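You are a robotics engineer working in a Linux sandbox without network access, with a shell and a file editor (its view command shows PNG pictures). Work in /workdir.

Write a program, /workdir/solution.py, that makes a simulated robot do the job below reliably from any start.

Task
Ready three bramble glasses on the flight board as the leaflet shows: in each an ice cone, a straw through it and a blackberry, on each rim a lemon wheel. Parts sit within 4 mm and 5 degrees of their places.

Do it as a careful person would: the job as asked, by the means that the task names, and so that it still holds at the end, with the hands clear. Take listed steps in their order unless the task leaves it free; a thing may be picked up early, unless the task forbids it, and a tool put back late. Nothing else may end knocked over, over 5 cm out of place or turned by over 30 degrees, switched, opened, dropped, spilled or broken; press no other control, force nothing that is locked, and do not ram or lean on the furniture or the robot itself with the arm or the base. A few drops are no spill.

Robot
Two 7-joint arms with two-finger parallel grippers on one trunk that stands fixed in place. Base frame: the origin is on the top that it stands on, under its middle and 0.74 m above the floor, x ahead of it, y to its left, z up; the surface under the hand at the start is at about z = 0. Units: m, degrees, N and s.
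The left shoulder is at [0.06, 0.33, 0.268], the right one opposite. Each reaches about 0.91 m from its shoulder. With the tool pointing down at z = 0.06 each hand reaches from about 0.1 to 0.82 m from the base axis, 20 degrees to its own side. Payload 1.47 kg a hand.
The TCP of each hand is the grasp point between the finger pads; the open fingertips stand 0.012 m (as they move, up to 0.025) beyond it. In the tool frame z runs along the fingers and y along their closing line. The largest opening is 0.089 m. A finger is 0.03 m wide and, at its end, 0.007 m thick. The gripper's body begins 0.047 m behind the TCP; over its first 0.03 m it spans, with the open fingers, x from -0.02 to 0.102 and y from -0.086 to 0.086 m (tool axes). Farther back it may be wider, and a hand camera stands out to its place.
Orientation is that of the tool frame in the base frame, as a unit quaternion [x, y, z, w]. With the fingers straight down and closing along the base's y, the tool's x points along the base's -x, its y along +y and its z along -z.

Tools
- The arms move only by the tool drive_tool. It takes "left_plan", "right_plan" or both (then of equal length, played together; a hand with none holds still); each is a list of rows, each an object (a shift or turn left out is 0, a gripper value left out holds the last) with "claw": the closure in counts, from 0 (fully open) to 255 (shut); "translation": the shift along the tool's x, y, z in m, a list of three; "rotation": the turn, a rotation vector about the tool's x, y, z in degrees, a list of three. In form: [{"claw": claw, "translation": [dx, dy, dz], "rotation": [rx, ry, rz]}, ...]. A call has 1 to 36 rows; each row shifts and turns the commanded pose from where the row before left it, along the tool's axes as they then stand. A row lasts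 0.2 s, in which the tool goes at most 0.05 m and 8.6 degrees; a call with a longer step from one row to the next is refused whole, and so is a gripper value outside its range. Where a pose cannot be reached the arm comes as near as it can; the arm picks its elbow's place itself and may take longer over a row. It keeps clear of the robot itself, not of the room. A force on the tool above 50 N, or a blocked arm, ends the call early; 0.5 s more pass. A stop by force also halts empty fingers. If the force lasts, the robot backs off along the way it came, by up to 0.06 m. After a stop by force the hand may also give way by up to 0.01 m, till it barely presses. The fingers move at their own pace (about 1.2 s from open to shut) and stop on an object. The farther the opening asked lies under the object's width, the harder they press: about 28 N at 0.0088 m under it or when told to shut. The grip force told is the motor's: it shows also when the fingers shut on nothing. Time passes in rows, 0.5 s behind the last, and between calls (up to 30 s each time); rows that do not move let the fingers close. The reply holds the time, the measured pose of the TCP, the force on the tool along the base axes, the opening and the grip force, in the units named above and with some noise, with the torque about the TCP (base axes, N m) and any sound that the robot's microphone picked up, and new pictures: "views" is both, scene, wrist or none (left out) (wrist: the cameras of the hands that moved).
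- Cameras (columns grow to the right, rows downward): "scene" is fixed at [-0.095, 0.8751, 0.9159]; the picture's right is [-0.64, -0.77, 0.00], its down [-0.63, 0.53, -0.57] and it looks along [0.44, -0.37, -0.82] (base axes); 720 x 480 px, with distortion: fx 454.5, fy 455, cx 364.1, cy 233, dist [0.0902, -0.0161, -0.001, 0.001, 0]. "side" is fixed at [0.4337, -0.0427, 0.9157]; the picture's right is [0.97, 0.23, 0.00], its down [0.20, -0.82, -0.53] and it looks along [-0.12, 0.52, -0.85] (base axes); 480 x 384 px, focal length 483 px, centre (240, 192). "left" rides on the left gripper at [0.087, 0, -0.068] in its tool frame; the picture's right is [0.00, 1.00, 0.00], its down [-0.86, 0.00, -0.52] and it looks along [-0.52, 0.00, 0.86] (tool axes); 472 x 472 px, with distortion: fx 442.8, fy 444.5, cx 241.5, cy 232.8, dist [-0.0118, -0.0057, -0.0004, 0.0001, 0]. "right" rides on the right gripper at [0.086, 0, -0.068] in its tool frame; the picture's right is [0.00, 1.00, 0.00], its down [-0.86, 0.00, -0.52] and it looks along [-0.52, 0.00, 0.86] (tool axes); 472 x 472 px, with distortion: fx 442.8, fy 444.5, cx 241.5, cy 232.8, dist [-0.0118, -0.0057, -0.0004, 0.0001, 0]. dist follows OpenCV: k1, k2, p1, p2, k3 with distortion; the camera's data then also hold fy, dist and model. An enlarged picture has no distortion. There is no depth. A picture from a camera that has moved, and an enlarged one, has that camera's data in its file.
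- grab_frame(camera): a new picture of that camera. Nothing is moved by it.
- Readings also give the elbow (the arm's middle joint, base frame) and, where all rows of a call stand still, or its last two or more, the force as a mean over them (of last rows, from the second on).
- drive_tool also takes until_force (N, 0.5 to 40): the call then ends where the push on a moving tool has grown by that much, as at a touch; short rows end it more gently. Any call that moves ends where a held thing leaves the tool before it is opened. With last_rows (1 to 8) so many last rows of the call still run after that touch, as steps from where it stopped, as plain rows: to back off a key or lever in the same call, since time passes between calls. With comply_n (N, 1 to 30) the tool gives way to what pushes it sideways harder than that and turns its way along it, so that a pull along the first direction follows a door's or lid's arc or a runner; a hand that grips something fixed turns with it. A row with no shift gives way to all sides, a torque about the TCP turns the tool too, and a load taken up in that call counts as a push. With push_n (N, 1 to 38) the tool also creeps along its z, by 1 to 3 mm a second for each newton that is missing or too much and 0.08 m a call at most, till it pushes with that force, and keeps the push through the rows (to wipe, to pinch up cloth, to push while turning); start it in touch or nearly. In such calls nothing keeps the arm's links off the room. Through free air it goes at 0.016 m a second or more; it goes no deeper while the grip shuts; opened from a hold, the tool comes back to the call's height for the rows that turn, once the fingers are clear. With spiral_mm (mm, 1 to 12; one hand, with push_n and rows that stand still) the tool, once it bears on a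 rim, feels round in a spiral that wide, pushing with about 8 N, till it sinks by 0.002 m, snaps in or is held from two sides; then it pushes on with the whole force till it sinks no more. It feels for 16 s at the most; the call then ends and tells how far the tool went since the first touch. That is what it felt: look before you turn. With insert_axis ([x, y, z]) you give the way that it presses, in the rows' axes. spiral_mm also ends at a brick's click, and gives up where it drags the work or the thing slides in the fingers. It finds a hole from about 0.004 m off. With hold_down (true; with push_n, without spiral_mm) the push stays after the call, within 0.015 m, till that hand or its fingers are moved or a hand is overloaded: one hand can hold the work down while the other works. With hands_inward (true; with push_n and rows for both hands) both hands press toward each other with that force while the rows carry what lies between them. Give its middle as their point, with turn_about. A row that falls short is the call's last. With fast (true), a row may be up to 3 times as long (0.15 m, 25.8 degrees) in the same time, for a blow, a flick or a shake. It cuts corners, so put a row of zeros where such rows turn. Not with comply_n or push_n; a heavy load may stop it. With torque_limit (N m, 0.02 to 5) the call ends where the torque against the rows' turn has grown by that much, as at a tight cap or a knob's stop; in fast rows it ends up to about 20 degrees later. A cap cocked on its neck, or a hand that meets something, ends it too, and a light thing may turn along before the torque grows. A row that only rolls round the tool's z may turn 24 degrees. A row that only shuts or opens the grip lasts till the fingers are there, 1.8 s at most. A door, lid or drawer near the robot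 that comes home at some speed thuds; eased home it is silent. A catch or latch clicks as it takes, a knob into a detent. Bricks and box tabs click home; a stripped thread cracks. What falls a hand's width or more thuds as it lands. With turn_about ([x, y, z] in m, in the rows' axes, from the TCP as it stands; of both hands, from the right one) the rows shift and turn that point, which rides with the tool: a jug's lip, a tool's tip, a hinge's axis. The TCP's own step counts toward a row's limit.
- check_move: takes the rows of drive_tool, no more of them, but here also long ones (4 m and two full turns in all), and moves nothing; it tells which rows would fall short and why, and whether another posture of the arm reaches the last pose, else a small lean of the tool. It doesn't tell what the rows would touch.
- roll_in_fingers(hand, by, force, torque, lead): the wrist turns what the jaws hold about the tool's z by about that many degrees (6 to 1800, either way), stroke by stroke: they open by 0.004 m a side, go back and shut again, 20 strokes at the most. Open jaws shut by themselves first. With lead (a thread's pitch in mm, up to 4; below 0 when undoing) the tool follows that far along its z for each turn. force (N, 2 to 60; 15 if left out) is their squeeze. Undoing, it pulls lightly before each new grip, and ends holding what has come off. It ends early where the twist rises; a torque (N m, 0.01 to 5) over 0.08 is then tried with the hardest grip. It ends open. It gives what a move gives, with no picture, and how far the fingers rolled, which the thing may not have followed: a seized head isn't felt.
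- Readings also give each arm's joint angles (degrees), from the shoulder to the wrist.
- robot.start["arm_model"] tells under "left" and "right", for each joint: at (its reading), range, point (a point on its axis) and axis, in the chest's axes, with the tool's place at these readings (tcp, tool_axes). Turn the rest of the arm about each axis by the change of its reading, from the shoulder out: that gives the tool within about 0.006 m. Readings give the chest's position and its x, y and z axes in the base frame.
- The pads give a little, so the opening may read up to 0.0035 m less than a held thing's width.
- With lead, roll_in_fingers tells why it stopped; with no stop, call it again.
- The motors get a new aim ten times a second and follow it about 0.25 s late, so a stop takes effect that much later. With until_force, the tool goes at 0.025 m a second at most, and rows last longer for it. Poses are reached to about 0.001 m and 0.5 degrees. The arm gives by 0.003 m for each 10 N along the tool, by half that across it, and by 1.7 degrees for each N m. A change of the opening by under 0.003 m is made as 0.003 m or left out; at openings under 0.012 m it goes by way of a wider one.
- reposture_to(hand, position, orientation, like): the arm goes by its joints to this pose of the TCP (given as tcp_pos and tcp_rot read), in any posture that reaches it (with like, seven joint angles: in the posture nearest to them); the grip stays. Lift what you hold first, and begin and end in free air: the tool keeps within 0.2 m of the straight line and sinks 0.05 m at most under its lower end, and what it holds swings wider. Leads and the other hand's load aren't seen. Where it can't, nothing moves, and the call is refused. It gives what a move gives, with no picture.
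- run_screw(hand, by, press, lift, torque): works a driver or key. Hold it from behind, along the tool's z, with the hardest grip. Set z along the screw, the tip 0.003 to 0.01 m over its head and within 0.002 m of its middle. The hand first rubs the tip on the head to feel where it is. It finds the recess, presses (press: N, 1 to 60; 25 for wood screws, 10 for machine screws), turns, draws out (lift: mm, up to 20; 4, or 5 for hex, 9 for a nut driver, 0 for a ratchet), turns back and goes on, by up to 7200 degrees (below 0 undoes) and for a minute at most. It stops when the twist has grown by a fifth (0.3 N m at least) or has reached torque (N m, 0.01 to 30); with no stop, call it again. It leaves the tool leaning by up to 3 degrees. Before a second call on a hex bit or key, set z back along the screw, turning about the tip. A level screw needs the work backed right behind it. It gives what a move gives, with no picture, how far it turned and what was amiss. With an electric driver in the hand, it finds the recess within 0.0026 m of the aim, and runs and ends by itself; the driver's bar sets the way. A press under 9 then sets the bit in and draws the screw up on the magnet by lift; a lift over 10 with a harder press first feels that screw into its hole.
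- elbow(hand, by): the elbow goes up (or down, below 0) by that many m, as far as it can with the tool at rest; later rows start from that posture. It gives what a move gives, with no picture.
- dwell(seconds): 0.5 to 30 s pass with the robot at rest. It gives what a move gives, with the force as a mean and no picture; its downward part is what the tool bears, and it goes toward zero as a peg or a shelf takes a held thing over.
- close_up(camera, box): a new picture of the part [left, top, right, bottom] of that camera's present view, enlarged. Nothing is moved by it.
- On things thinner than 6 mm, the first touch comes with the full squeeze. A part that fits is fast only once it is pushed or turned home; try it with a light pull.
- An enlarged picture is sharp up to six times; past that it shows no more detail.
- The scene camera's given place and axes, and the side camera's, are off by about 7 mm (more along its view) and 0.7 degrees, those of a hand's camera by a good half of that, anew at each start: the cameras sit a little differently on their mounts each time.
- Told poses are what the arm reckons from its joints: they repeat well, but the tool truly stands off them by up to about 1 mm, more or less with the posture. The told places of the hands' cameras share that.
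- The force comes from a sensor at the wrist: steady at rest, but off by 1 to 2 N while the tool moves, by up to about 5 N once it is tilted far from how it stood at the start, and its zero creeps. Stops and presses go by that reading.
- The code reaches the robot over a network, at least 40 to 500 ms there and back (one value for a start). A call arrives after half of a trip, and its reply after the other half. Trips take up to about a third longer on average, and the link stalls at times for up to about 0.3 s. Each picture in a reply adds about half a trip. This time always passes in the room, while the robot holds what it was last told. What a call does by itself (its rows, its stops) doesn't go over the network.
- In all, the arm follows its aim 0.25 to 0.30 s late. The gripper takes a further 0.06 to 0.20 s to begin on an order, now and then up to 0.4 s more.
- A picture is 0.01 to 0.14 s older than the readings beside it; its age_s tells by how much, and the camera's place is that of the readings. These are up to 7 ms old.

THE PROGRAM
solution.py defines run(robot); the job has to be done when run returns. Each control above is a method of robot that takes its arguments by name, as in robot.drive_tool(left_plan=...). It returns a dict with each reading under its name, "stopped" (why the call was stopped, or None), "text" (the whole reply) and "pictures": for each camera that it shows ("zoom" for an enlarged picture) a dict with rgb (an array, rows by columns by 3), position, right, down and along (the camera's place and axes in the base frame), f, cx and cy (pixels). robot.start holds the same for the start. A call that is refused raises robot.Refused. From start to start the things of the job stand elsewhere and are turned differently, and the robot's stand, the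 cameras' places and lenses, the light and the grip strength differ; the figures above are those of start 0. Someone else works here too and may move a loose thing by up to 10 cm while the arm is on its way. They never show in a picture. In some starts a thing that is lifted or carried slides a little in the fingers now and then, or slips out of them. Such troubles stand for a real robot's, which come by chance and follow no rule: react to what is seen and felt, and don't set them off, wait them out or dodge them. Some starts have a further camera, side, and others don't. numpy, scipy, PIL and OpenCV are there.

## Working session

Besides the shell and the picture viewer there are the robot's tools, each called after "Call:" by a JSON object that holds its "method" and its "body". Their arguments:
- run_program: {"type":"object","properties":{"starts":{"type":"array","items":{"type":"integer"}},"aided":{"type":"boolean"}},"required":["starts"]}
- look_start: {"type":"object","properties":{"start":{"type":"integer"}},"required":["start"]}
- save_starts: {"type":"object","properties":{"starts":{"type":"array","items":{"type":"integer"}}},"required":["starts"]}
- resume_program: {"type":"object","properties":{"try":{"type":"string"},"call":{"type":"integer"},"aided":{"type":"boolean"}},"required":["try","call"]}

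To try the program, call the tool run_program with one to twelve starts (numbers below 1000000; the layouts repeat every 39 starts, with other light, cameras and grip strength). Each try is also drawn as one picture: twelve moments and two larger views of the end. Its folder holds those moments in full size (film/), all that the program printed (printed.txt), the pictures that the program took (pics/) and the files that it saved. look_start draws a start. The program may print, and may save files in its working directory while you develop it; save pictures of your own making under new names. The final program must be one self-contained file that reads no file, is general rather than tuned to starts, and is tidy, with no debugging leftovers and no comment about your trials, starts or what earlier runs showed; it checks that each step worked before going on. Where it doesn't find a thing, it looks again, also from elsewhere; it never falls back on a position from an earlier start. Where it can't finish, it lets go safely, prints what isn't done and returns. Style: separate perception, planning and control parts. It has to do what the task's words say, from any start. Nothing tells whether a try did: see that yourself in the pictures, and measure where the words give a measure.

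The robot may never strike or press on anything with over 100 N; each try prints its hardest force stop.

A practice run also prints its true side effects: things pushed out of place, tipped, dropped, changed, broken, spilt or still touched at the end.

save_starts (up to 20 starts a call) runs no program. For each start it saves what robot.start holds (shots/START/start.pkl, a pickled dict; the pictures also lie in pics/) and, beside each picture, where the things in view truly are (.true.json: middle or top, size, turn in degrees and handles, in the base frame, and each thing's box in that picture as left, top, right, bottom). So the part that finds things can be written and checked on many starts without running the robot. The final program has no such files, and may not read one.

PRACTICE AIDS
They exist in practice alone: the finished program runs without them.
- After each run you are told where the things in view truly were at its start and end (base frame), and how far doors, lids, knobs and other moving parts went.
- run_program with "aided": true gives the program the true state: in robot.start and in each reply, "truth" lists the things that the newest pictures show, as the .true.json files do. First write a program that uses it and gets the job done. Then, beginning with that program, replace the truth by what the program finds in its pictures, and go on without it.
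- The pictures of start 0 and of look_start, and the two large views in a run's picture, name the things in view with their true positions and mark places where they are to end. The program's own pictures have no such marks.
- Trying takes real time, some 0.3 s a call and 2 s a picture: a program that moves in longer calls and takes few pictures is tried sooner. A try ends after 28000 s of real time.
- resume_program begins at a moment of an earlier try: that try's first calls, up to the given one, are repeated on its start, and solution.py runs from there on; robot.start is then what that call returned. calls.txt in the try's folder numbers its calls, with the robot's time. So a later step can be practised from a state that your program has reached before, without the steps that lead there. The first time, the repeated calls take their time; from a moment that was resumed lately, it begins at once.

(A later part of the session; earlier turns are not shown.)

```bash
cd /workdir && cat parts/24_find.py parts/26_scene.py parts/35_handling.py
```

```text
# ======================================================================================
# Perception: the camera's errors, the room and the parts
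# ======================================================================================

def learn_wood(camera, views):
    """Sets the camera's idea of the wood to the commonest tint on the table before the robot."""
    grid = Grid((0.1, -0.3), (0.48, 0.48), 0.005)
    for reach in (0.3, 0.15, 0.1):
        tints = np.concatenate([np.stack([grid.warp(view, view.masked(tint), 0).ravel() for tint in view.tints()], 1)
                                for view in views])
        near = tints[np.linalg.norm(tints, axis=1) < reach]
        if len(near) > 200:
            camera.wood = camera.wood + np.median(near, 0)
    for view in views:
        view.channels.clear()


def calibrate(camera, views, landmarks):
    """Sets the camera's mount so that its pictures agree on parts that stand at known heights; corrects those too."""
    def moved(part, change):
        return Pose(part.pos + [*change[:2], 0], rot_z(change[2]) @ part.pose.rot)

    def residuals(x):
        out = [x[:3] / 0.005, x[3:6] / 0.008, x[6:] / 0.05]
        for part, found, change in zip(landmarks, matches, x[6:].reshape(-1, 3)):
            pose = moved(part, change)
            out += [((trace.view.project(pose.apply(trace.points), x[:6]) - pixels) * trace.normals).sum(1) * np.sqrt(trust)
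                    for trace, pixels, trust in found]
        return np.concatenate(out)

    for spread in (0.006, 0.003, 0.002):
        fits = [[fit_standing(part, [view], spread) for view in views] for part in landmarks]
        matches = [[match for fit in row if fit.confirms(part.kind) and fit.shown > 0.5 for match in fit.matches]
                   for part, row in zip(landmarks, fits)]
        solved = least_squares(residuals, np.r_[camera.mount, np.zeros(3 * len(landmarks))], loss="soft_l1", x_scale=0.003)
        camera.mount = solved.x[:6]
        for part, change in zip(landmarks, solved.x[6:].reshape(-1, 3)):
            part.pose = moved(part, change)


class Room:
    """The free space over the table, as far as it was seen: between the side wall, the easels and the back wall."""
    EASEL_SLOPE, EASEL_TOP, CLUTTER_TOP, HOLDER_TOP = 0.57, 0.3, 0.19, 0.03
    PLAN = Grid((0.1, -1.0), (0.85, 1.3), 0.005)
    XS, YS = (low + 0.005 * np.arange(count) for low, count in zip(PLAN.low, PLAN.shape))

    def __init__(self):
        self.wall_y = 0.48
        self.back_x = 0.66
        self.free_x = np.full(len(self.YS), 0.47)   # for each y, how far ahead the table is free
        self.clutter_y = 2.0                        # to the right of this, unknown things may stand

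    def measure(self, views):
        """Widens the free space to where the bare wood ends; small things that stand on the wood do not end it."""
        plans = np.array([self.PLAN.warp(view, view.channel("wood"), 0) for view in views])
        bare = ndimage.binary_opening(np.nan_to_num(plans).max(0) > 0.5, np.ones((3, 3)))
        self.wall_y = self.YS[bare[self.XS < 0.45].mean(0) > 0.3].max(initial=self.wall_y)
        self.back_x = self.XS[bare.sum(1) > 10].max(initial=self.back_x + 0.02) - 0.02
        ahead = self.XS > 0.4
        blocked = cv2.morphologyEx(np.uint8(~bare), cv2.MORPH_OPEN, np.ones((25, 25), np.uint8))[ahead]
        seen = np.isfinite(plans).any(0)[ahead]
        ends = blocked.argmax(0)
        known = seen[ends, np.arange(len(ends))] & blocked.any(0)
        self.free_x = np.where(known, self.XS[ahead][ends], np.maximum(self.XS[ahead][ends], self.free_x))
        self.free_x[self.YS > self.wall_y - 0.02] = self.back_x

    def admits(self, point):
        """Whether a part could stand here."""
        return point[0] < np.interp(point[1], self.YS, self.free_x) and point[1] < self.wall_y

    def gap(self, centres, radii):
        """The least gap (n) between balls (n, k, 3) and the room. Only thin parts may come down to the table."""
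        x, y, z = centres[..., 0], centres[..., 1], centres[..., 2]
        column = np.clip(np.round((y - self.YS[0]) / self.PLAN.cell).astype(int), 0, len(self.YS) - 1)
        free_x = ndimage.minimum_filter1d(self.free_x, 13)[column]
        easel = np.maximum((free_x + self.EASEL_SLOPE * z - x) / np.hypot(1, self.EASEL_SLOPE), z - self.EASEL_TOP)
        clutter = np.maximum(y - self.clutter_y, z - self.CLUTTER_TOP)
        floor = z - np.where(radii >= 0.02, self.HOLDER_TOP, -0.03)
        gap = np.min([self.wall_y - y, self.back_x - x, easel, clutter, floor], 0)
        return (gap - radii).min(-1)


def find_standing(kind, views, grid, room, heights):
    """The standing parts of one kind that the views show on the grid, the likeliest first.

    Stock is laid out in rows, so a part with a neighbour at the holder's pitch is likelier than one without."""
    found = []
    for z in heights:
        for score, place in search(kind, views, grid, z, 0.002):
            showing = [view for view in views if view.shows(place + SOLIDS[kind][:, 2].max() * UP)]
            yaws = np.arange(0, np.pi, 0.4) if kind in (WHEEL, BERRY) else [0.0]
            fit = max((fit_standing(Part(kind, standing(place, yaw)), showing, 0.003) for yaw in yaws),
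                      key=lambda fit: fit.quality)
            if room.admits(place) and fit.quality > 0.6 * LEAST_QUALITY[kind]:
                found.append((np.sqrt(score) * fit.quality ** 2, Part(kind, fit.pose)))

    def merit(entry):
        in_row = any(abs(level_distance(entry[1].pos, other.pos) - kind.pitch) < 0.003 and worth > entry[0] / 3
                     for worth, other in found)
        return entry[0] * (1 + 2 * in_row)

    parts = []
    for _, part in sorted(found, key=merit, reverse=True):
        if all(level_distance(part.pos, other.pos) > APART[kind] for other in parts):
            parts.append(part)
    return parts


class Station:
    """One seat of the board, with the parts that have been put there."""

    def __init__(self, board, index):
        self.board, self.index, self.parts = board, index, {}

    @property
    def seat(self):
        return self.board.pose.apply([self.index * SEAT_PITCH, 0, 0])

    def base(self, kind):
        """The part that receives one of this kind, or None if it is not there yet."""
        return self.board if kind is GLASS else self.parts.get(CONE if kind is STRAW else GLASS)

    def axis(self, kind):
        """A point on the axis round which a part of this kind is placed."""
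        return self.seat if kind is GLASS else self.base(kind).pos


class Scene:
    """What is believed about the room and the job's things."""

    def __init__(self):
        self.room = Room()
        self.board = None
        self.direction = 0.0    # the leaflet's long axis, from the board's; the board looks the same from both ends
        self.stations = []
        self.stock = []         # the parts that are not on the board

    def set_board(self, board):
        self.board = board
        self.stations = sorted((Station(board, index) for index in (-1, 0, 1)),
                               key=lambda station: level_distance(station.seat, SHOULDER["left"]))

    def move_board(self, pose):
        """The board was found elsewhere; what stands on it has gone along."""
        change = pose @ self.board.pose.inverse()
        for part in self.placed() + [self.board]:
            part.pose = change @ part.pose

    @property
    def yaw(self):
        return self.board.pose.yaw + self.direction

    def target(self, kind, station):
        """Where a part of this kind is wanted now.

        A falling berry wedges the cone aside, and can be let down but not raised: till it is in, the cone leads."""
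        axis = station.axis(kind)
        if kind is CONE and BERRY not in station.parts:
            axis = axis + CONE_LEAD * heading(self.yaw + BERRY.bearing)
        return Target(kind, axis, self.yaw)

    def misfit(self, part, station):
        """How far a placed part is from its place, as a shift and as an angle."""
        place = self.target(part.kind, station).poses()[0]
        turn = abs(wrap(part.pose.yaw - place.yaw, np.pi)) if part.kind is WHEEL else 0.0
        return part.pos - place.pos, max(part.pose.tilt, turn)

    def placed(self, kind=None):
        return [part for station in self.stations for part in station.parts.values() if kind in (None, part.kind)]

    def stocked(self, kind):
        return [part for part in self.stock if part.kind is kind]

    def hiding(self, part):
        """The placed parts that can hide this one. Glasses are seen through, but they confuse the board's outline."""
        return [other for other in self.placed() if other is not part and (other.kind is not GLASS or part is self.board)]

    def forget(self, part):
        self.stock = [other for other in self.stock if other is not part]
        for station in self.stations:
            station.parts = {kind: other for kind, other in station.parts.items() if other is not part}

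    def posts(self, without=()):
        return np.vstack([np.zeros((0, 4))] + [part.posts() for part in self.stock + self.placed() if part not in without])


@dataclass(frozen=True)
class Grip:
    """How the fingers take a kind of part."""
    height: float       # of the point that the pads cover, in the part's frame
    bite: float         # how far the fingertips reach past that point
    wide: float         # the opening on the way in
    asks: tuple         # the openings to ask for, one after the other, till the squeeze is enough
    squeeze: float      # in N
    holds: tuple        # the least and the greatest opening at which the fingers rest on the part
    loose: float        # the opening that lets go
    rises: tuple        # over the pick, from where the hand looks at the part: first and last
    descents: tuple     # over the place, likewise
    leans: tuple        # in degrees, the preferred one first
    aside: float = 0.0  # leaning fingers shift by this times the lean's sine, to keep their lower corners high


GRIPS = {
    GLASS: Grip(0.032, 0.012, FULL_OPENING, (0.07,), 10, (0.075, 0.084), FULL_OPENING, (0.11, 0.04), (0.11, 0.015),
                (0, -15, 15, -30, 30, -42)),
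    CONE: Grip(0.040, 0.013, 0.05, (0.0,), 10, (0.022, 0.036), 0.036, (0.11, 0.035), (0.1, 0.012),
               (0, -15, 15, -30, 30)),
    STRAW: Grip(0.065, 0.015, 0.026, (0.0052, 0.0045, 0.0045, 0.0045), 2, (0.005, 0.0075), 0.016, (0.085, 0.04),
                (0.135, 0.108), (0, 15, -15, 30, -30, -45)),
    WHEEL: Grip(0.0055, 0.0, 0.024, (0.007,) + (0.0063,) * 6, 1.2, (0.0064, 0.009), 0.014, (0.09, 0.028), (0.06, 0.028),
                (0, -15, 15, -30, 30, 45, -45)),
    BERRY: Grip(0.0, 0.004, 0.036, (), 0.45, (0.0165, 0.0229), 0.026, (0.09, 0.028), (0.06, 0.012),
                (0, -15, 15, -30, 30, 45, -45), aside=0.014),
}
CONE_TIP = Grip(0.0465, 0.001, 0.031, (0.0,), 5, (0.019, 0.028), 0.029, (0.085, 0.015), (), (0, -15, 15, -30, 30, 45, -45))


def grasp_of(grip, turn, lean):
    """The tool's pose in the part's frame."""
    rot = tool_axes(turn, lean)
    offset = [-grip.aside * np.sin(lean), 0, grip.bite - fingertip_reach(np.mean(grip.holds))]
    return Pose(grip.height * UP + rot @ offset, rot)


def grasp_turns(part):
    """The bearings of the camera, in the part's frame, from which the part can be taken."""
    if part.kind is WHEEL:
        return np.array([0, np.pi])
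    if part.kind is BERRY:
        return np.array([0.5, -0.5]) * np.pi
    return np.radians(np.arange(0.0, 360, 15))


@dataclass
class Target:
    """Where a part is to go: in the glass with this axis, the leaflet's long axis lying at the bearing `yaw`."""
    kind: Kind
    axis: np.ndarray
    yaw: float

    def poses(self):
        kind, direction = self.kind, self.yaw + self.kind.bearing
        pos = at_height(self.axis, kind.final_height) + kind.offset * heading(direction)
        if kind is WHEEL:
            return [standing(pos, direction + turn) for turn in (0, np.pi)]
        if kind is BERRY:
            return [Pose(pos, rot_z(direction + turn) @ rot_x(roll))       # it rolls as it falls, so any roll will do
                    for roll in np.radians([0, -15, 15, -30, 30, -45, 45, -60, 60]) for turn in (np.pi / 2, -np.pi / 2)]
        return [standing(pos, direction + turn) for turn in np.radians(np.arange(0.0, 360, 15))]

    def release(self, pose, grasp):
        """The tool's pose at which the part is let go.

        The fingers do not fit between cone and glass: they come as low as they can, and a berry drops the last bit."""
        tool = pose @ grasp
        if self.kind is not BERRY:
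            return tool
        grip, margin = GRIPS[BERRY], 0.0018
        outline = ([(x, 0) for x in np.linspace(-0.015, 0.015, 13)]
                   + [(x, back) for x in (-0.015, 0.015) for back in np.linspace(0, 0.02, 11)])
        points = tool.apply([[x, side * y, fingertip_reach(grip.holds[1]) - back] for x, back in outline
                             for y in (grip.holds[1] / 2 - 0.001, grip.loose / 2 + 0.008) for side in (-1, 1)])
        radii = np.linalg.norm((points - self.axis)[:, :2], axis=1)
        flank = np.interp(radii - margin, [CONE_TOP_RADIUS, CONE_FOOT_RADIUS], CONE.final_height + CONE_SOLID[[-1, 0], 2])
        floor = np.where(radii > RIM_RADIUS - LIP_RADIUS - margin, RIM_HEIGHT + margin, flank)
        return tool.shifted((floor - points[:, 2]).max() * UP)

    def stands(self, grasp):
        stands = []
        for pose in self.poses():
            if (pose @ grasp).rot[2, 2] < -0.6:
                tool = self.release(pose, grasp)
                drop = tool.pos[2] - (pose @ grasp).pos[2]
                cost = 200 * max(drop - 0.025, 0) + 4 * max(tool.rot[2, 0] - 0.1, 0) * (self.kind is STRAW)
                stands.append(Stand(tool.rot, [tool.pos + GRIPS[self.kind].descents[0] * UP, tool.pos], cost, note=pose))
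        return stands


def pick_stands(part, lean):
    stands = []
    for turn in grasp_turns(part):
        grasp = grasp_of(GRIPS[part.kind], turn, lean)
        tool = part.pose @ grasp
        stands.append(Stand(tool.rot, [tool.pos + GRIPS[part.kind].rises[0] * UP, tool.pos], note=grasp))
    return stands


def plan_pick(part, target, pick_space, place_space, now):
    """Stands to take the part from, such that it can be put in its place afterwards; the best first."""
    grip, options = GRIPS[part.kind], []
    for rank, lean in enumerate(np.radians(grip.leans)):
        penalty = 0.5 * abs(lean) + 0.02 * rank
        if options and options[0].cost < penalty + 1.2:
            break
        picks = best_stands(pick_space, pick_stands(part, lean), hand_balls(grip.wide), now)
        if not picks:
            continue
        places = best_stands(place_space, target.stands(picks[0].note), hand_balls(grip.loose), picks[0].posture, count=1)
        options += [replace(pick, cost=pick.cost + place.cost + penalty) for pick in picks for place in places]
        options.sort(key=lambda stand: stand.cost)
    return options


def cone_tip_stands(cone, direction):
    """Stands to pinch a cone's top from, round its straw, with the jaws closing along this bearing."""
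    frame, stands = standing(cone.pos, direction), []
    for turn in (np.pi / 2, -np.pi / 2):
        for lean in np.radians(CONE_TIP.leans):
            tool = frame @ grasp_of(CONE_TIP, turn, lean)
            stands.append(Stand(tool.rot, [tool.pos + CONE_TIP.rises[0] * UP, tool.pos], cost=abs(lean) + max(lean, 0)))
    return stands


def look_stands(point, distances, slants, turns, toward=None):
    """Stands from which the camera looks at the point, standing off the vertical by `slants` toward `turns`."""
    stands = []
    for rank, distance in enumerate(distances):
        for slant in slants:
            for turn in turns:
                rot = tool_axes(turn, slant - CAMERA_SLANT)
                along = rot @ [-np.sin(CAMERA_SLANT), 0, np.cos(CAMERA_SLANT)]
                place = point - distance * along - rot @ CAMERA_IN_TOOL
                cost = 0.5 * rank + 2 * abs(slant - slants[0]) + (0 if toward is None else 2 - 2 * np.cos(turn - toward))
                stands.append(Stand(rot, [place], cost))
    return stands
```

```bash
cd /workdir && cat parts/30_planning.py
```

```text
# ======================================================================================
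# Planning: the arm's kinematics, its clearance, postures and routes
# ======================================================================================

SHOULDER = {"left": np.array([0.06, 0.33, 0.268]), "right": np.array([0.06, -0.33, 0.268])}
MIRROR = {"left": np.array([1.0, -1.0, 1.0]), "right": np.ones(3)}
JOINT_SIGN = {"left": np.array([-1.0, 1, -1, 1, -1, 1, -1]), "right": np.ones(7)}
JOINT_LOW = np.radians([-175, -116, -175, 30, -175, 6, -175])     # the wrist is never bent through straight
JOINT_HIGH = np.radians([175, 118, 175, 181, 175, 178, 175])
UPPER_ARM = np.array([0.0525, 0.0, 0.293])
FOREARM = np.array([-0.0775, 0.0, 0.3425])
WRIST_TO_TCP = np.array([-0.076, 0.0, 0.247])
CAMERA_IN_TOOL = np.array([0.087, 0.0, -0.068])
CAMERA_SLANT = np.radians(31.1)
FULL_OPENING = 0.0888
COLUMN_RADIUS, COLUMN_TOP = 0.066, 0.31
CARRY_TILT = np.radians(10)

# Balls that cover the right arm's links: link, centre in the link's frame, radius.
ARM_BALLS = np.array([
    [1, 0, .066, .04, .055], [1, 0, .062, .11, .055], [1, 0, 0, .16, .05],
    [2, 0, 0, .22, .052], [2, .0525, .01, .293, .056],
    [3, 0, -.072, 0, .05], [3, -.035, -.072, .045, .048], [3, -.07, -.066, .09, .048],
    [3, -.0775, 0, .1, .047], [3, -.0775, 0, .145, .045], [3, -.0775, 0, .19, .044],
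    [4, 0, -.025, -.12, .037], [4, 0, -.055, -.08, .035], [4, 0, -.06, -.04, .035], [4, 0, -.06, 0, .038],
    [5, 0, 0, 0, .042], [5, -.076, 0, -.02, .044], [5, -.076, 0, .025, .042], [5, -.076, 0, .07, .042]])
ARM_LINKS = ARM_BALLS[:, 0].astype(int)
MAST_BALLS = np.array([[0.05, 0, 0.06, 0.04], [0, 0, 0.04, 0.055], [-0.12, 0, 0.78, 0.12]]
                      + [[-0.2 * z + 0.01, 0, z, 0.04] for z in np.arange(0.1, 0.72, 0.05)])


def fingertip_reach(opening):
    """How far the fingertips stand beyond the TCP at this opening."""
    swing = (opening / 2 - 0.0095) / 0.055
    return 0.025 - 0.055 * (1 - np.sqrt(1 - swing ** 2))


def hand_balls(opening):
    """Balls (x, y, z, radius in the tool frame) that cover the hand at this opening."""
    half, tip, share = opening / 2, fingertip_reach(opening), opening / FULL_OPENING
    joint = np.array([0, half + 0.012, tip - 0.048])
    knuckle = np.array([0, 0.048 + 0.032 * share, -0.039 - 0.031 * share ** 1.3])
    finger = ([[x, half + 0.0035, tip - 0.005, 0.005] for x in (-0.011, 0, 0.011)]
              + [[x, half + 0.006, tip - d, 0.008] for x in (-0.008, 0.008) for d in (0.018, 0.032)]
              + [[*joint, 0.014], [*(joint + knuckle) / 2, 0.011], [*knuckle, 0.011]]
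              + [[x, y, -0.058, 0.012] for x in (-0.009, 0.017) for y in (0.007, 0.024, 0.042)]
              + [[0.004, 0.026, -0.072, 0.026], [0, 0.02, -0.105, 0.034], [0, 0.012, -0.14, 0.038]])
    middle = [[0.004, 0, -0.071, 0.025], [-0.043, 0, -0.092, 0.021], [-0.043, 0, -0.11, 0.021],
              [0.091, 0, -0.083, 0.02], [0.05, 0, -0.115, 0.011], [0.068, 0, -0.104, 0.011]]
    return np.vstack([finger, np.array(finger) * [1, -1, 1, 1], middle])


def link_frames(side, q):
    """Origins (..., 7, 3) and axes (..., 7, 3, 3) of the links; the last is the tool."""
    q = np.asarray(q) * JOINT_SIGN[side]
    axes, r = [], np.eye(3)
    for k in range(7):
        r = r @ (rot_y(q[..., k]) if k % 2 else rot_z(q[..., k] + np.pi * (k == 6)))
        axes.append(r)
    shoulder = np.broadcast_to(SHOULDER[side], q.shape[:-1] + (3,))
    elbow = shoulder + axes[2] @ UPPER_ARM
    wrist = elbow + axes[3] @ FOREARM
    tcp = wrist + axes[5] @ WRIST_TO_TCP
    return np.stack([shoulder] * 3 + [elbow, wrist, wrist, tcp], -2), np.stack(axes, -3)


def postures(side, pos, rot):
    """Joint angles (n, 7) that put the tool at this pose, one set for each few degrees of wrist roll."""
    q7 = np.radians(np.arange(-168.0, 169.0, 4.0))
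    r6 = rot @ rot_z(-q7 - np.pi)
    reach = pos - r6 @ WRIST_TO_TCP - SHOULDER[side]
    a, b = np.linalg.norm(UPPER_ARM), np.linalg.norm(FOREARM)
    found = []
    with np.errstate(invalid="ignore"):
        q4 = (np.arccos(((reach ** 2).sum(1) - a * a - b * b) / (2 * a * b))
              + np.arctan2(UPPER_ARM[0], UPPER_ARM[2]) - np.arctan2(FOREARM[0], FOREARM[2]))
        d4 = rot_y(-q4) @ UPPER_ARM + FOREARM
        d6 = np.einsum("nji,nj->ni", r6, reach)
        spread = np.arccos(d4[:, 2] / np.hypot(d6[:, 0], d6[:, 2]))
        for q6 in -np.arctan2(d6[:, 0], d6[:, 2]) + np.array([spread, -spread]):
            d5 = np.einsum("nij,nj->ni", rot_y(q6), d6)
            q5 = np.arctan2(0, d4[:, 0]) - bearing(d5)
            r3 = r6 @ rot_y(-q6) @ rot_z(-q5) @ rot_y(-q4)
            for s in (1, -1):
                q1 = np.arctan2(s * r3[:, 1, 2], s * r3[:, 0, 2])
                q2 = s * np.arccos(np.clip(r3[:, 2, 2], -1, 1))
                q3 = np.arctan2(s * r3[:, 2, 1], -s * r3[:, 2, 0])
                found.append(np.stack([q1, q2, q3, q4, wrap(q5), wrap(q6), q7], 1))
    q = np.concatenate(found) * JOINT_SIGN[side]
    return q[joint_margin(q) > 0]


def joint_margin(q):
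    return np.minimum(q - JOINT_LOW, JOINT_HIGH - q).min(-1)


def follow(side, q, pos, rot, steps):
    """Postures (steps, n, 7) that the arm's own control takes along straight lines to the poses."""
    origins, axes = link_frames(side, q)
    start, turn = origins[:, 6], rotvec_of(rot @ axes[:, 6].swapaxes(1, 2))
    first, path = axes[:, 6], []
    for share in np.arange(1, steps + 1) / steps:
        for _ in range(2):
            origins, axes = link_frames(side, q)
            joint_axes = np.stack([axes[:, k, :, 2 - k % 2] for k in range(7)], 1) * JOINT_SIGN[side][:, None]
            jacobian = np.concatenate([np.cross(joint_axes, origins[:, 6:] - origins), joint_axes], 2)
            error = np.hstack([start + share * (pos - start) - origins[:, 6],
                               rotvec_of(matrix_of(share * turn) @ first @ axes[:, 6].swapaxes(1, 2))])
            normal = jacobian.swapaxes(1, 2) @ jacobian + 1e-6 * np.eye(6)
            q = q + (jacobian @ np.linalg.solve(normal, error[..., None]))[..., 0]
        path.append(q)


def arm_balls(side, q, hand):
    """Centres (n, k, 3) and radii (k) of the balls of the arm and of `hand` in postures q (n, 7)."""
    origins, axes = link_frames(side, q)
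    links = origins[:, ARM_LINKS] + np.einsum("nkij,kj->nki", axes[:, ARM_LINKS], ARM_BALLS[:, 1:4] * MIRROR[side])
    tool = origins[:, 6:] + hand[:, :3] @ axes[:, 6].swapaxes(1, 2)
    return np.concatenate([links, tool], 1), np.r_[ARM_BALLS[:, 4], hand[:, 3]]


def ball_gaps(centres, radii, others, other_radii):
    """The least gap (n) between two sets of balls."""
    square = ((centres ** 2).sum(-1)[..., None] + (others ** 2).sum(-1)[..., None, :]
              - 2 * centres @ others.swapaxes(-1, -2))
    return (np.sqrt(np.maximum(square, 0)) - radii[:, None] - other_radii).min((-1, -2))


def post_gaps(centres, radii, posts):
    """The least gap (n) between balls and upright cylinders (x, y, radius, top) that stand on the table."""
    out = np.hypot(centres[..., 0, None] - posts[:, 0], centres[..., 1, None] - posts[:, 1]) - posts[:, 2]
    over = centres[..., 2, None] - posts[:, 3]
    gap = np.hypot(np.maximum(out, 0), np.maximum(over, 0)) + np.minimum(np.maximum(out, over), 0)
    return (gap.min(-1) - radii).min(-1)


@dataclass
class Space:
    """What one arm has to keep clear of."""
    side: str
    room: "Room"
    posts: np.ndarray       # the job's things, as upright cylinders
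    other_arm: np.ndarray   # balls

    def room_gap(self, centres, radii):
        gap = self.room.gap(centres, radii)
        return np.minimum(gap, post_gaps(centres, radii, self.posts)) if len(self.posts) else gap

    def hand_gap(self, pos, rot, hand):
        """Clearance (n) of the hand alone at tool poses (n, 3), (n, 3, 3)."""
        centres = pos[:, None] + hand[:, :3] @ rot.swapaxes(1, 2)
        return np.minimum(self.room_gap(centres, hand[:, 3]), self.column_gap(centres, hand[:, 3]) - 0.014)

    def column_gap(self, centres, radii):
        return post_gaps(centres, radii, np.array([[*s[:2], COLUMN_RADIUS, COLUMN_TOP] for s in SHOULDER.values()]))

    def gap(self, q, hand, links_only=False):
        """Clearance (n) of the whole arm in postures (n, 7); `links_only` leaves out hand against room."""
        centres, radii = arm_balls(self.side, q, hand)
        link = np.r_[ARM_LINKS, np.full(len(hand), 6)]
        fixed = np.vstack([MAST_BALLS, self.other_arm])

        def pick(mask):
            return centres[:, mask], radii[mask]

        gaps = [self.room_gap(*pick(link < 6)) - 0.012,
                self.column_gap(*pick((link >= 3) & (link < 6))) + 0.004,
                self.column_gap(*pick(link == 6)) - 0.014,
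                ball_gaps(*pick(link >= 2), fixed[:, :3], fixed[:, 3]) - 0.01,
                ball_gaps(*pick((link == 4) | (link == 5)), *pick(link <= 2)) + 0.002,
                ball_gaps(*pick(link == 6), *pick(link <= 2)) - 0.037,
                ball_gaps(*pick(link == 6), *pick(link == 3)),
                joint_margin(q) * 0.15 - 0.006]
        if not links_only:
            gaps.append(self.room_gap(*pick(link == 6)))
        return np.min(gaps, 0)


@dataclass
class Stand:
    """A way to work at one place: the tool's axes and its places from above down to the work."""
    rot: np.ndarray
    path: list
    cost: float = 0.0
    posture: np.ndarray = None  # at the path's first place
    note: object = None


def tightness(gap):
    """The cost of a clearance."""
    return np.where(gap > 0, 4 * np.exp(-np.maximum(gap, 0) / 0.008), np.inf)


def awkwardness(side, q, now):
    """The cost of postures: far from the present one, or far from elbow up."""
    elbow = link_frames(side, q)[0][:, 3]
    return (0.12 * np.abs(q - now).max(1) + 0.04 * np.abs(q - now).sum(1) + 0.1 * q[:, 2] ** 2
            + 0.05 * q[:, 4] ** 2 + 3 * np.maximum(0.45 - elbow[:, 2], 0) + 0.4 * np.maximum(q[:, 6] ** 2 - 6, 0))


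def best_stands(space, stands, hand, now, count=4):
    """The stands that the arm can take, each with its best posture and cost, the cheapest first."""
    side, seeds, owner = space.side, [], []
    for k, stand in enumerate(stands):
        places = np.concatenate([np.linspace(a, b, 5) for a, b in zip(stand.path, stand.path[1:] or stand.path)])
        stand.cost += float(tightness(space.hand_gap(places, np.array([stand.rot]), hand).min()))
        q = postures(side, stand.path[-1], stand.rot) if np.isfinite(stand.cost) else []
        if len(q):
            seeds.append(q)
            owner += [k] * len(q)
    if not seeds:
        return []
    q, owner = np.concatenate(seeds), np.array(owner)
    base = np.array([s.cost for s in stands])
    order = np.argsort(base[owner] + awkwardness(side, q, now))
    kept, costs = [], []
    for chunk in np.array_split(order, len(order) // 400 + 1):
        gap = space.gap(q[chunk], hand, links_only=True)
        kept += list(chunk[gap > 0])
        costs += list((base[owner[chunk]] + awkwardness(side, q[chunk], now) + tightness(gap))[gap > 0])
        if np.sum(np.array(costs) < base[owner[chunk[-1]]] + awkwardness(side, q[chunk[-1:]], now)[0] + 0.3) > 120:
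            break
    if not kept:
        return []
    kept = np.array(kept)[np.argsort(costs)[:160]]
    q, owner = q[kept], owner[kept]
    gap = space.gap(q, hand, links_only=True)
    rot = np.array([stands[k].rot for k in owner])
    for i in range(len(stands[0].path) - 2, -1, -1):
        place = np.array([stands[k].path[i] for k in owner])
        path = follow(side, q, place, rot, 6)
        for through in path[1::2]:
            gap = np.minimum(gap, space.gap(through, hand, links_only=True))
        jump = np.abs(np.diff(np.concatenate([q[None], path]), axis=0)).max((0, 2))
        q = path[-1]
        gap[(jump > 0.35) | (np.linalg.norm(link_frames(side, q)[0][:, 6] - place, axis=1) > 0.001)] = -1
    cost = base[owner] + awkwardness(side, q, now) + tightness(gap)
    chosen = {}
    for i in np.argsort(cost):
        if np.isfinite(cost[i]) and owner[i] not in chosen and len(chosen) < count:
            stand = stands[owner[i]]
            chosen[owner[i]] = Stand(stand.rot, stand.path, float(cost[i]), q[i], stand.note)
    return list(chosen.values())


def tilts(side, q, upright):
    """How far from the vertical the tool-frame direction `upright` points in postures q (n, 7)."""
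    return np.arccos(np.clip((link_frames(side, q)[1][:, 6] @ upright)[:, 2], -1, 1))


def levelled(side, q, upright):
    """The postures near q (n, 7) that have the TCP at the same place and `upright` vertical."""
    origins, axes = link_frames(side, q)
    turn = np.cross(axes[:, 6] @ upright, UP) / np.sinc(tilts(side, q, upright) / np.pi)[:, None]
    return follow(side, q, origins[:, 6], matrix_of(turn) @ axes[:, 6], 5)[-1]


def plan_route(space, start, goal, hand, upright=None):
    """Postures to pass through from start to goal (the last one), straight in the joints; None if none is found.

    With `upright`, that direction of the tool frame keeps near the vertical all the way."""
    ends = np.array([start, goal])
    end_gaps = space.gap(ends, hand)
    most_tilt = None if upright is None else CARRY_TILT + tilts(space.side, ends, upright).max()

    def way(a, b):
        if upright is None or tilts(space.side, np.linspace(a, b, 12), upright).max() < most_tilt / 2:
            return [b]
        between = np.linspace(a, b, int(np.abs(b - a).max() / 0.7) + 3)[1:-1]
        return list(levelled(space.side, between, upright)) + [b]

    def clear(a, b, margin):
        stops = [a] + way(a, b)
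        q = np.concatenate([np.linspace(c, d, int(np.abs(d - c).max() / 0.04) + 2) for c, d in zip(stops, stops[1:])])
        if upright is not None and tilts(space.side, q, upright).max() > most_tilt:
            return False
        to_ends = np.abs(q[:, None] - ends).max(2)
        need = np.minimum(margin, (end_gaps - 0.003 + 0.02 * to_ends).min(1))
        coarse = slice(None, None, 5)
        return (space.gap(q[coarse], hand) > need[coarse]).all() and (space.gap(q, hand) > need).all()

    def shortened(route, margin):
        out, i = [], 0
        while i < len(route) - 1:
            j = next(j for j in range(len(route) - 1, i, -1) if j == i + 1 or clear(route[i], route[j], margin))
            out += way(route[i], route[j])
            i = j
        return out

    rng = np.random.default_rng(0)
    origins, axes = link_frames(space.side, ends)
    raised = [follow(space.side, ends, origins[:, 6] + rise * UP, axes[:, 6], 6)[-1] for rise in (0.06, 0.14)]
    for margin in (0.025, 0.012):
        for via in [[]] + [[r[0]] for r in raised] + [[r[1]] for r in raised] + [list(r) for r in raised]:
            route = [start] + via + [goal]
            if all(clear(a, b, margin) for a, b in zip(route, route[1:])):
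                return shortened(route, margin)
        trees = [[(start, None)], [(goal, None)]]
        for attempt in range(300):
            spread = 0.25 + attempt / 250
            samples = start + rng.uniform(-0.1, 1.1, (24, 1)) * (goal - start) + rng.normal(0, spread, (24, 7))
            samples = samples[link_frames(space.side, samples)[1][:, 6, 2, 2] < -0.6]
            if upright is not None and len(samples):
                samples = levelled(space.side, samples, upright)
            if len(samples):
                samples = samples[space.gap(samples, hand) > margin + 0.005]
            if not len(samples):
                continue
            joined = []
            for tree in trees:
                near = np.argsort([np.linalg.norm(node - samples[0]) for node, _ in tree])[:2]
                parent = next((i for i in near if clear(tree[i][0], samples[0], margin)), None)
                if parent is not None:
                    tree.append((samples[0], parent))
                    joined.append(tree)
            if len(joined) == 2:
                halves = []
                for tree in trees:
                    half, i = [], len(tree) - 1
                    while i is not None:
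                        half.append(tree[i][0])
                        i = tree[i][1]
                    halves.append(half)
                return shortened(halves[0][::-1] + halves[1][1:], margin)
    return None


def hops(side, start, goal):
    """A straight joint move cut into pieces over which the tool keeps near a straight line."""
    for count in range(1, 9):
        q = np.linspace(start, goal, 8 * count + 1)
        tcp = link_frames(side, q)[0][:, 6]
        pieces = [tcp[8 * k:8 * k + 9] for k in range(count)]
        if all(np.linalg.norm(p - np.linspace(p[0], p[-1], 9), axis=1).max() < 0.09
               and p[:, 2].min() > min(p[0, 2], p[-1, 2]) - 0.025 for p in pieces):
            break
    return list(q[8::8])
```

```bash
cd /workdir && cat parts/40_control.py; cat dev/debug.py
```

```text
# ======================================================================================
# Control: one arm with its gripper and camera
# ======================================================================================

class Setback(Exception):
    """A step did not go as planned."""


class Refusal(Setback):
    """The robot has refused a call; nothing has moved."""


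class Dropped(Setback):
    """The held part has left the fingers."""


class Missing(Setback):
    """A thing is not where it was believed to be."""

    def __init__(self, kind):
        super().__init__(f"a {kind.name} was not found")
        self.kind = kind


class Rig:
    """The robot and its newest readings."""

    def __init__(self, robot):
        self.robot, self.reply = robot, robot.start

    def call(self, control, **arguments):
        try:
            reply = getattr(self.robot, control)(**arguments)
        except self.robot.Refused as refusal:
            raise Refusal(f"{control} was refused: {refusal}") from None
        self.reply = {**self.reply, **reply}
        if "left the tool" in (reply.get("stopped") or ""):
            raise Dropped("the part has slipped out of the fingers")
        return reply


class Hand:
    MAX_ROWS, ROW_TIME = 36, 0.2

    def __init__(self, rig, side):
        self.rig, self.side = rig, side
        self.camera = Camera()

    def reading(self, name):
        return np.array(self.rig.reply[f"{self.side}_{name}"], float)

    @property
    def pos(self):
        return self.reading("tcp_pos")

    @property
    def rot(self):
        return Rotation.from_quat(self.reading("tcp_rot")).as_matrix()

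    @property
    def pose(self):
        return Pose(self.pos, self.rot)

    @property
    def posture(self):
        return np.radians(self.reading("joint angles"))

    @property
    def opening(self):
        return float(self.reading("opening"))

    @property
    def squeeze(self):
        return float(self.reading("finger_force"))

    def drive(self, rows, **options):
        """Plays the rows; returns why they were stopped, or None."""
        for first in range(0, len(rows), self.MAX_ROWS):
            plan = {f"{self.side}_plan": rows[first:first + self.MAX_ROWS]}
            stopped = self.rig.call("drive_tool", **plan, **options)["stopped"]
            if stopped:
                return stopped
        return None

    def rows_through(self, poses, speed):
        """Rows along straight lines through the poses, easing in and out of each."""
        rows, pos, rot = [], self.pos, self.rot
        for goal, goal_rot in poses:
            shift, turn = goal - pos, rotvec_of(rot.T @ goal_rot)
            count = int(np.ceil(max(np.linalg.norm(shift) / (speed * self.ROW_TIME), np.linalg.norm(turn) / 0.13, 1)))
            shares = np.r_[0.5, np.ones(count - 1), 0.5] if count > 1 else np.ones(1)
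            for share in shares / shares.sum():
                rows.append({"translation": (share * shift @ rot).tolist(),
                             "rotation": np.degrees(share * turn).tolist()})
                rot = rot @ matrix_of(share * turn)
            pos = goal
        return rows

    def move_through(self, poses, speed=0.15):
        stopped = self.drive(self.rows_through(poses, speed))
        if stopped:
            raise Setback(f"the {self.side} hand was stopped: {stopped}")

    def move(self, pos, rot=None, speed=0.15):
        self.move_through([(pos, self.rot if rot is None else rot)], speed)

    def settle_at(self, pos, rot, speed=0.1):
        """Moves, and trims what is left of the error."""
        for _ in range(3):
            self.move(pos, rot, speed)
            if np.linalg.norm(self.pos - pos) < 0.0003 and np.linalg.norm(rotvec_of(self.rot.T @ rot)) < 0.002:
                return
        if np.linalg.norm(self.pos - pos) > 0.002:
            raise Setback(f"the {self.side} hand does not reach its aim")

    def settle_finely(self, pos, rot, direction):
        """The joints come to rest only at steps, which are about a millimetre at the tool.

        This tries one such rest after the other, till the error along the direction is small."""
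        rng = np.random.default_rng(0)
        for count in range(20):
            error = self.pos - pos
            if abs(error @ direction) < 0.0001 + 0.00001 * count and np.linalg.norm(error) < 0.0009:
                return
            self.move(pos + np.cross(direction, rng.uniform(-0.0005, 0.0005, 3)), rot @ rot_z(rng.uniform(-0.01, 0.01)), 0.02)

    def feel_toward(self, pos, force, speed=0.02):
        """Moves till the push on the tool has grown by `force`; tells whether it has."""
        return bool(self.drive(self.rows_through([(pos, self.rot)], speed), until_force=force))

    def bearing_side(self, depth):
        """Presses the load lightly on what it has touched, about `depth` under the TCP, and lifts it clear again.

        Returns the level direction in which the point of touch lies."""
        pos, force, moment = self.pos, self.reading("wrist_force"), self.reading("moment")
        self.move(pos - 0.0015 * UP, speed=0.01)
        force, moment = self.reading("wrist_force") - force, self.reading("moment") - moment
        self.move(pos + 0.002 * UP, speed=0.02)
        return unit(np.cross(UP, moment + depth * np.cross(UP, force)) + 1e-9)

    @staticmethod
    def claw(opening):
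        return float(255 * (1 - np.clip(opening / FULL_OPENING, 0, 1)))

    def set_opening(self, opening):
        self.drive([{"claw": self.claw(opening)}])
        return self.opening

    def close_on(self, asks, enough):
        """Asks for one opening after the other till the squeeze is enough, so that soft parts are not dented."""
        for count, ask in enumerate(asks):
            if count:
                self.set_opening(max(ask + 0.006, 0.013))   # small changes of the opening are not carried out
            self.set_opening(ask)
            if self.squeeze >= enough:
                return

    def close_gently(self, narrowest, widest, enough):
        """Closes on a soft part whose width lies between these two.

        The jaws come to rest only at steps a millimetre apart, and press hard on a thing that is a whole step wider.
        So each try goes to a step just under the last opening that was too wide; where none lies, the jaws are
        turned round in mid-stroke, which shifts the steps."""
        step, wide, too_wide = 0.001, widest + 0.013, widest
        for _ in range(60):
            rests = np.array([self.set_opening(wide - less) for less in (0.001, 0.005, 0.009, 0.004)])
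            phase = np.angle(np.exp(2j * np.pi * rests / step).mean()) / (2 * np.pi)
            aim = step * (np.floor(too_wide / step - 0.2 - phase) + phase)
            if aim > too_wide - 0.75 * step:
                self.set_opening(aim + 0.35 * step)
                if self.squeeze >= enough or aim < narrowest:
                    return
                too_wide = aim
            self.drive([{"claw": self.claw(wide - 0.01 * (k % 2 == 0)), "translation": [0, 0, 0.0002 * (-1) ** k]}
                        for k in range(6)])

    def reposture(self, posture):
        origins, axes = link_frames(self.side, posture)
        reply = self.rig.call("reposture_to", hand=self.side, position=origins[6].tolist(),
                              orientation=Rotation.from_matrix(axes[6]).as_quat().tolist(),
                              like=np.degrees(posture).tolist())
        if reply["stopped"]:
            raise Setback(f"the {self.side} arm was stopped: {reply['stopped']}")

    def can_reach(self, poses):
        rows = self.rows_through(poses, 0.2)[:self.MAX_ROWS]
        return "fall short" not in self.rig.call("check_move", **{f"{self.side}_plan": rows})["text"]

    def view(self):
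        picture = self.rig.call("grab_frame", camera=self.side)["pictures"][self.side]
        return View(self.camera, picture, self.pose, self.opening)


class Arm:
    """Takes a hand from stand to stand, clear of everything that the scene knows of."""

    def __init__(self, hand, other, scene):
        self.hand, self.other, self.scene = hand, other, scene

    def space(self, without=()):
        centres, radii = arm_balls(self.other.side, self.other.posture[None], hand_balls(self.other.opening))
        return Space(self.hand.side, self.scene.room, self.scene.posts(without), np.c_[centres[0], radii])

    def travel(self, stands, load=None):
        """Goes to the first of the stands that there is a way to, and returns it. `load` is the held Part."""
        hand, balls, upright = self.hand, hand_balls(self.hand.opening), None
        if load:
            balls = np.vstack([balls, Part(load.kind, hand.pose.inverse() @ load.pose).balls()])
            upright = None if load.kind is BERRY else hand.rot.T @ UP
        for stand in stands:
            route = plan_route(self.space([load]), hand.posture, stand.posture, balls, upright)
            if route is None:
                continue
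            try:
                for goal in route:
                    for posture in hops(hand.side, hand.posture, goal):
                        self.hop(posture)
            except Refusal:
                continue
            if len(stand.path) < 2 or hand.can_reach([(place, stand.rot) for place in stand.path]):
                return stand
        raise Setback("the arm finds no way there")

    def hop(self, posture):
        """A short move by the joints; close to its own body the robot takes it only as rows."""
        hand = self.hand
        try:
            hand.reposture(posture)
        except Refusal:
            origins, axes = link_frames(hand.side, np.linspace(hand.posture, posture, 4)[1:])
            poses = list(zip(origins[:, 6], axes[:, 6]))
            if not hand.can_reach(poses):
                raise
            hand.move_through(poses)

    def go_to_best(self, stands, opening=None, without=(), load=None):
        balls = hand_balls(opening or self.hand.opening)
        return self.travel(best_stands(self.space(without), stands, balls, self.hand.posture), load)

    def look_at(self, point, distances, slants=(0.0, 0.25, 0.5), toward=None, unlike=None):
        """A view of the point, if possible from the bearing `toward`; with `unlike`, from another side than that view."""
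        turns = np.radians(np.arange(0.0, 360, 30))
        if unlike:
            turns = turns[np.cos(turns - bearing(unlike.tool.rot[:, 0])) < 0.3]
        self.go_to_best(look_stands(np.asarray(point, float), distances, slants, turns, toward))
        return self.hand.view()



import pickle, sys, time, traceback
np.set_printoptions(precision=1,suppress=True,linewidth=200)
LOG=open('log.txt','w'); REC=[]; G={'n':0,'truth':[],'clock':0}
NAMES={'serving glass':GLASS,'ice cone':CONE,'purple straw':STRAW,'lemon wheel':WHEEL,'garnish blackberry':BERRY,'flight board':BOARD}
def say(*a): print('%4d'%G['n'],*a,file=LOG,flush=True)
def mm(v): return np.round(np.asarray(v,float)*1000,1)
def caller(k=2):
    f=sys._getframe(k); out=[]
    while f and len(out)<3:
        if f.f_code.co_name not in ('measured','sight','go_to_best','wrapped','<lambda>','<listcomp>','<genexpr>','traced'): out.append(f.f_code.co_name)
        f=f.f_back
    return out
_call=Rig.call
def call(self,control,**a):
    try: r=_call(self,control,**a)
    except Refusal as e: say('   refusal',control,str(e)[:90],caller()); raise
    except Dropped: G['n']+=1; say('   DROPPED',control,self.reply['stopped'][:40],mm(self.reply['left_tcp_pos'])); raise
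    G['n']+=1; G['clock']=r.get('clock',G['clock'])
    if 'truth' in r and control=='grab_frame': G['truth']=r['truth']
    heard=[l for l in r['text'].split('\n') if 'heard' in l]
    if heard or (r['stopped'] and 'asked' not in r['stopped'] and 'it sank' not in r['stopped']): say('   !!',control,r['stopped'],heard,mm(self.reply['left_tcp_pos']))
    if control=='check_move' and 'fall short' in r['text']: say('   short:',r['text'][:160].replace('\n',' '))
    return r
Rig.call=call
_view=Hand.view
def view(self):
    v=_view(self); v.truth=G['truth']; v.index=len(REC)
    REC.append(dict(n=G['n'],tag='/'.join(caller()),truth=v.truth,tool=(v.tool.pos,v.tool.rot),opening=v.opening,cam={k:x for k,x in self.rig.reply['pictures'][self.side].items() if k!='rgb'},q=self.posture,mount=self.camera.mount,wood=self.camera.wood,fits=[]))
    return v
Hand.view=view
def err(kind,pose,truth):
    c=[t for t in truth if NAMES.get(t['name']) is kind]
    if not c: return ''
    t=min(c,key=lambda t:np.linalg.norm(t['centre']-pose.pos))
    return 'ERR %s tilt %d'%(mm(pose.pos-t['centre']),t['tilt'])+(' yaw %.0f'%np.degrees(wrap(pose.yaw-np.radians(t['yaw']),np.pi)) if kind in(WHEEL,BERRY,BOARD) else '')
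def trace_fit(name):
    f=globals()[name]
    def traced(part,views,*a,**k):
        fit=f(part,views,*a,**k); who=caller()[0]; V=views if isinstance(views,list) else [views]
        if who not in ('fit_resting','calibrate','find_standing','find_lying') and V:
            REC[V[-1].index]['fits'].append((name,part.kind.name,(part.pose.pos,part.pose.rot),(fit.pose.pos,fit.pose.rot),fit.quality))
            say('  v%d %s %s %s q %.2f sh %.2f%s moved %s tilt %.1f'%(V[-1].index,who,name[4:],part.kind.name,fit.quality,fit.shown,'' if fit.confirms(part.kind) else ' UNCONFIRMED',mm(fit.pose.pos-part.pos),np.degrees(fit.pose.tilt)),err(part.kind,fit.pose,V[-1].truth))
        return fit
    globals()[name]=traced
for name in [n for n in list(globals()) if n.startswith('fit_') and n!='fit_outline']: trace_fit(name)
def trace(cls,name,after=None,before=None):
    if not hasattr(cls,name): return
    f=getattr(cls,name)
    def wrapped(self,*a,**k):
        if before: say(*before(self,*a,**k))
        try: r=f(self,*a,**k)
        except Setback as e: say('  SETBACK in',name,type(e).__name__,e); raise
        if after: say(*after(self,r,*a,**k))
        return r
    setattr(cls,name,wrapped)
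trace(Job,'install',before=lambda s,k,st:('==',k.name,st.index,'t=%d'%G['clock']))
for name in ('take','put','put_back'): trace(Handler,name)
trace(Handler,'shift_cone',before=lambda s,st,shift:('  SHIFT',mm(shift),'skews',mm(s.skews)))
trace(Hand,'settle_finely',after=lambda s,r,p,rot,d:('  fine %.2f'%((s.pos-p)@d*1000),mm(s.pos-p)))
trace(Scout,'inspect',after=lambda s,r,st,kinds:('  MISFIT',*['%s %s %.0f'%(k.name,mm(s.scene.misfit(st.parts[k],st)[0]),np.degrees(s.scene.misfit(st.parts[k],st)[1])) for k in kinds],'UNSEEN '+str([p.kind.name for p in r]) if r else ''))
trace(Scout,'find_board_again',after=lambda s,r:('board again',mm(s.scene.board.pos)))
def lost(s,r,k,*a,**kw):
    T={}
    for r in REC[-6:]:
        for t in r['truth']:
            if NAMES.get(t['name']) is k: T[tuple(t['centre'])]=t
    return ('TRUE',k.name,['%s %d'%(mm(t['centre']).round().astype(int),t['tilt']) for t in T.values()])
trace(Job,'recover',after=lost)
trace(Job,'effort',after=lambda s,r,d:('effort %.1f %.1f'%(d,r),))
trace(Scout,'take_stock',after=lambda s,r,k,*a,**kw:('stock',k.name,[mm(p.pos).round().tolist() for p in s.scene.stocked(k)]))
trace(Scout,'survey',after=lambda s,r:('room %.2f %.2f %.2f'%(s.room.wall_y,s.room.back_x,s.room.clutter_y),'mount',mm(s.hand.camera.mount)))
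trace(Hand,'close_on',after=lambda s,r,*a:('  closed %.1f mm %.1f N lean %.0f'%(s.opening*1000,s.squeeze,np.degrees(np.arcsin(-s.rot[2,0]))),))
trace(Hand,'close_gently',after=lambda s,r,*a:('  closed %.1f mm %.1f N lean %.0f t=%d'%(s.opening*1000,s.squeeze,np.degrees(np.arcsin(-s.rot[2,0])),G['clock']),))
trace(Hand,'bearing_side',after=lambda s,r,*a:('  side',(r*100).round(),'toolx',(s.rot[:,0]*100).round()))
trace(Hand,'move',after=lambda s,r,*a,**k:('   moved',mm(s.pos),s.reading('wrist_force'),mm(s.reading('moment'))) if caller(3)[0]=='bearing_side' else ('',))
trace(Hand,'feel_toward',after=lambda s,r,p,*a,**k:('  feel',r,mm(s.pos-p),s.reading('wrist_force'),'lean %.0f'%np.degrees(np.arcsin(-s.rot[2,0]))))
trace(Arm,'travel',after=lambda s,r,*a,**k:('  travel cost %.1f'%r.cost,caller(3)[0]) if r.cost>3 else ('',))
_say=say
def say(*a):
    if a!=('',): _say(*a)
_init=Job.__init__
def init(self,robot): _init(self,robot); G['job']=self
Job.__init__=init
_run=run
def run(robot):
    try: _run(robot)
    except Exception: say(traceback.format_exc()); print(traceback.format_exc()[-600:])
    finally:
        j=G['job']; pickle.dump(REC,open('rec.pkl','wb')); say('end t=%d cpu %d'%(G['clock'],time.process_time()))
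        if j.scene.board: pickle.dump(dict(board=(j.scene.board.pos,j.scene.board.pose.yaw),direction=j.scene.direction),open('end.pkl','wb'))
        T={}
        for r in REC[-4:]:
            for t in r['truth']: T[t['name'],tuple(t['centre'])]=t
        b=[t for t in T.values() if t['name']=='flight board']
        if b and j.scene.board:
            b=b[0]; yaw=np.radians(b['yaw']); yaw+=np.pi*(np.cos(yaw-j.scene.board.pose.yaw-j.scene.direction)<0)
            for kind in KINDS:
                out=[]
                for i in (-1,0,1):
                    f=Target(kind,b['centre']+i*SEAT_PITCH*heading(yaw),yaw).poses()[0]; c=[t for t in T.values() if NAMES.get(t['name']) is kind]
                    t=min(c,key=lambda t:np.linalg.norm(t['centre']-f.pos),default=None)
                    out.append('none' if t is None else '%s %d'%(mm(t['centre']-f.pos).round().astype(int),t['tilt'])+('/%.0f'%np.degrees(wrap(np.radians(t['yaw'])-f.yaw,np.pi)) if kind in(WHEEL,BERRY) else ''))
                say('FINAL',kind.name.ljust(12),*out)
```

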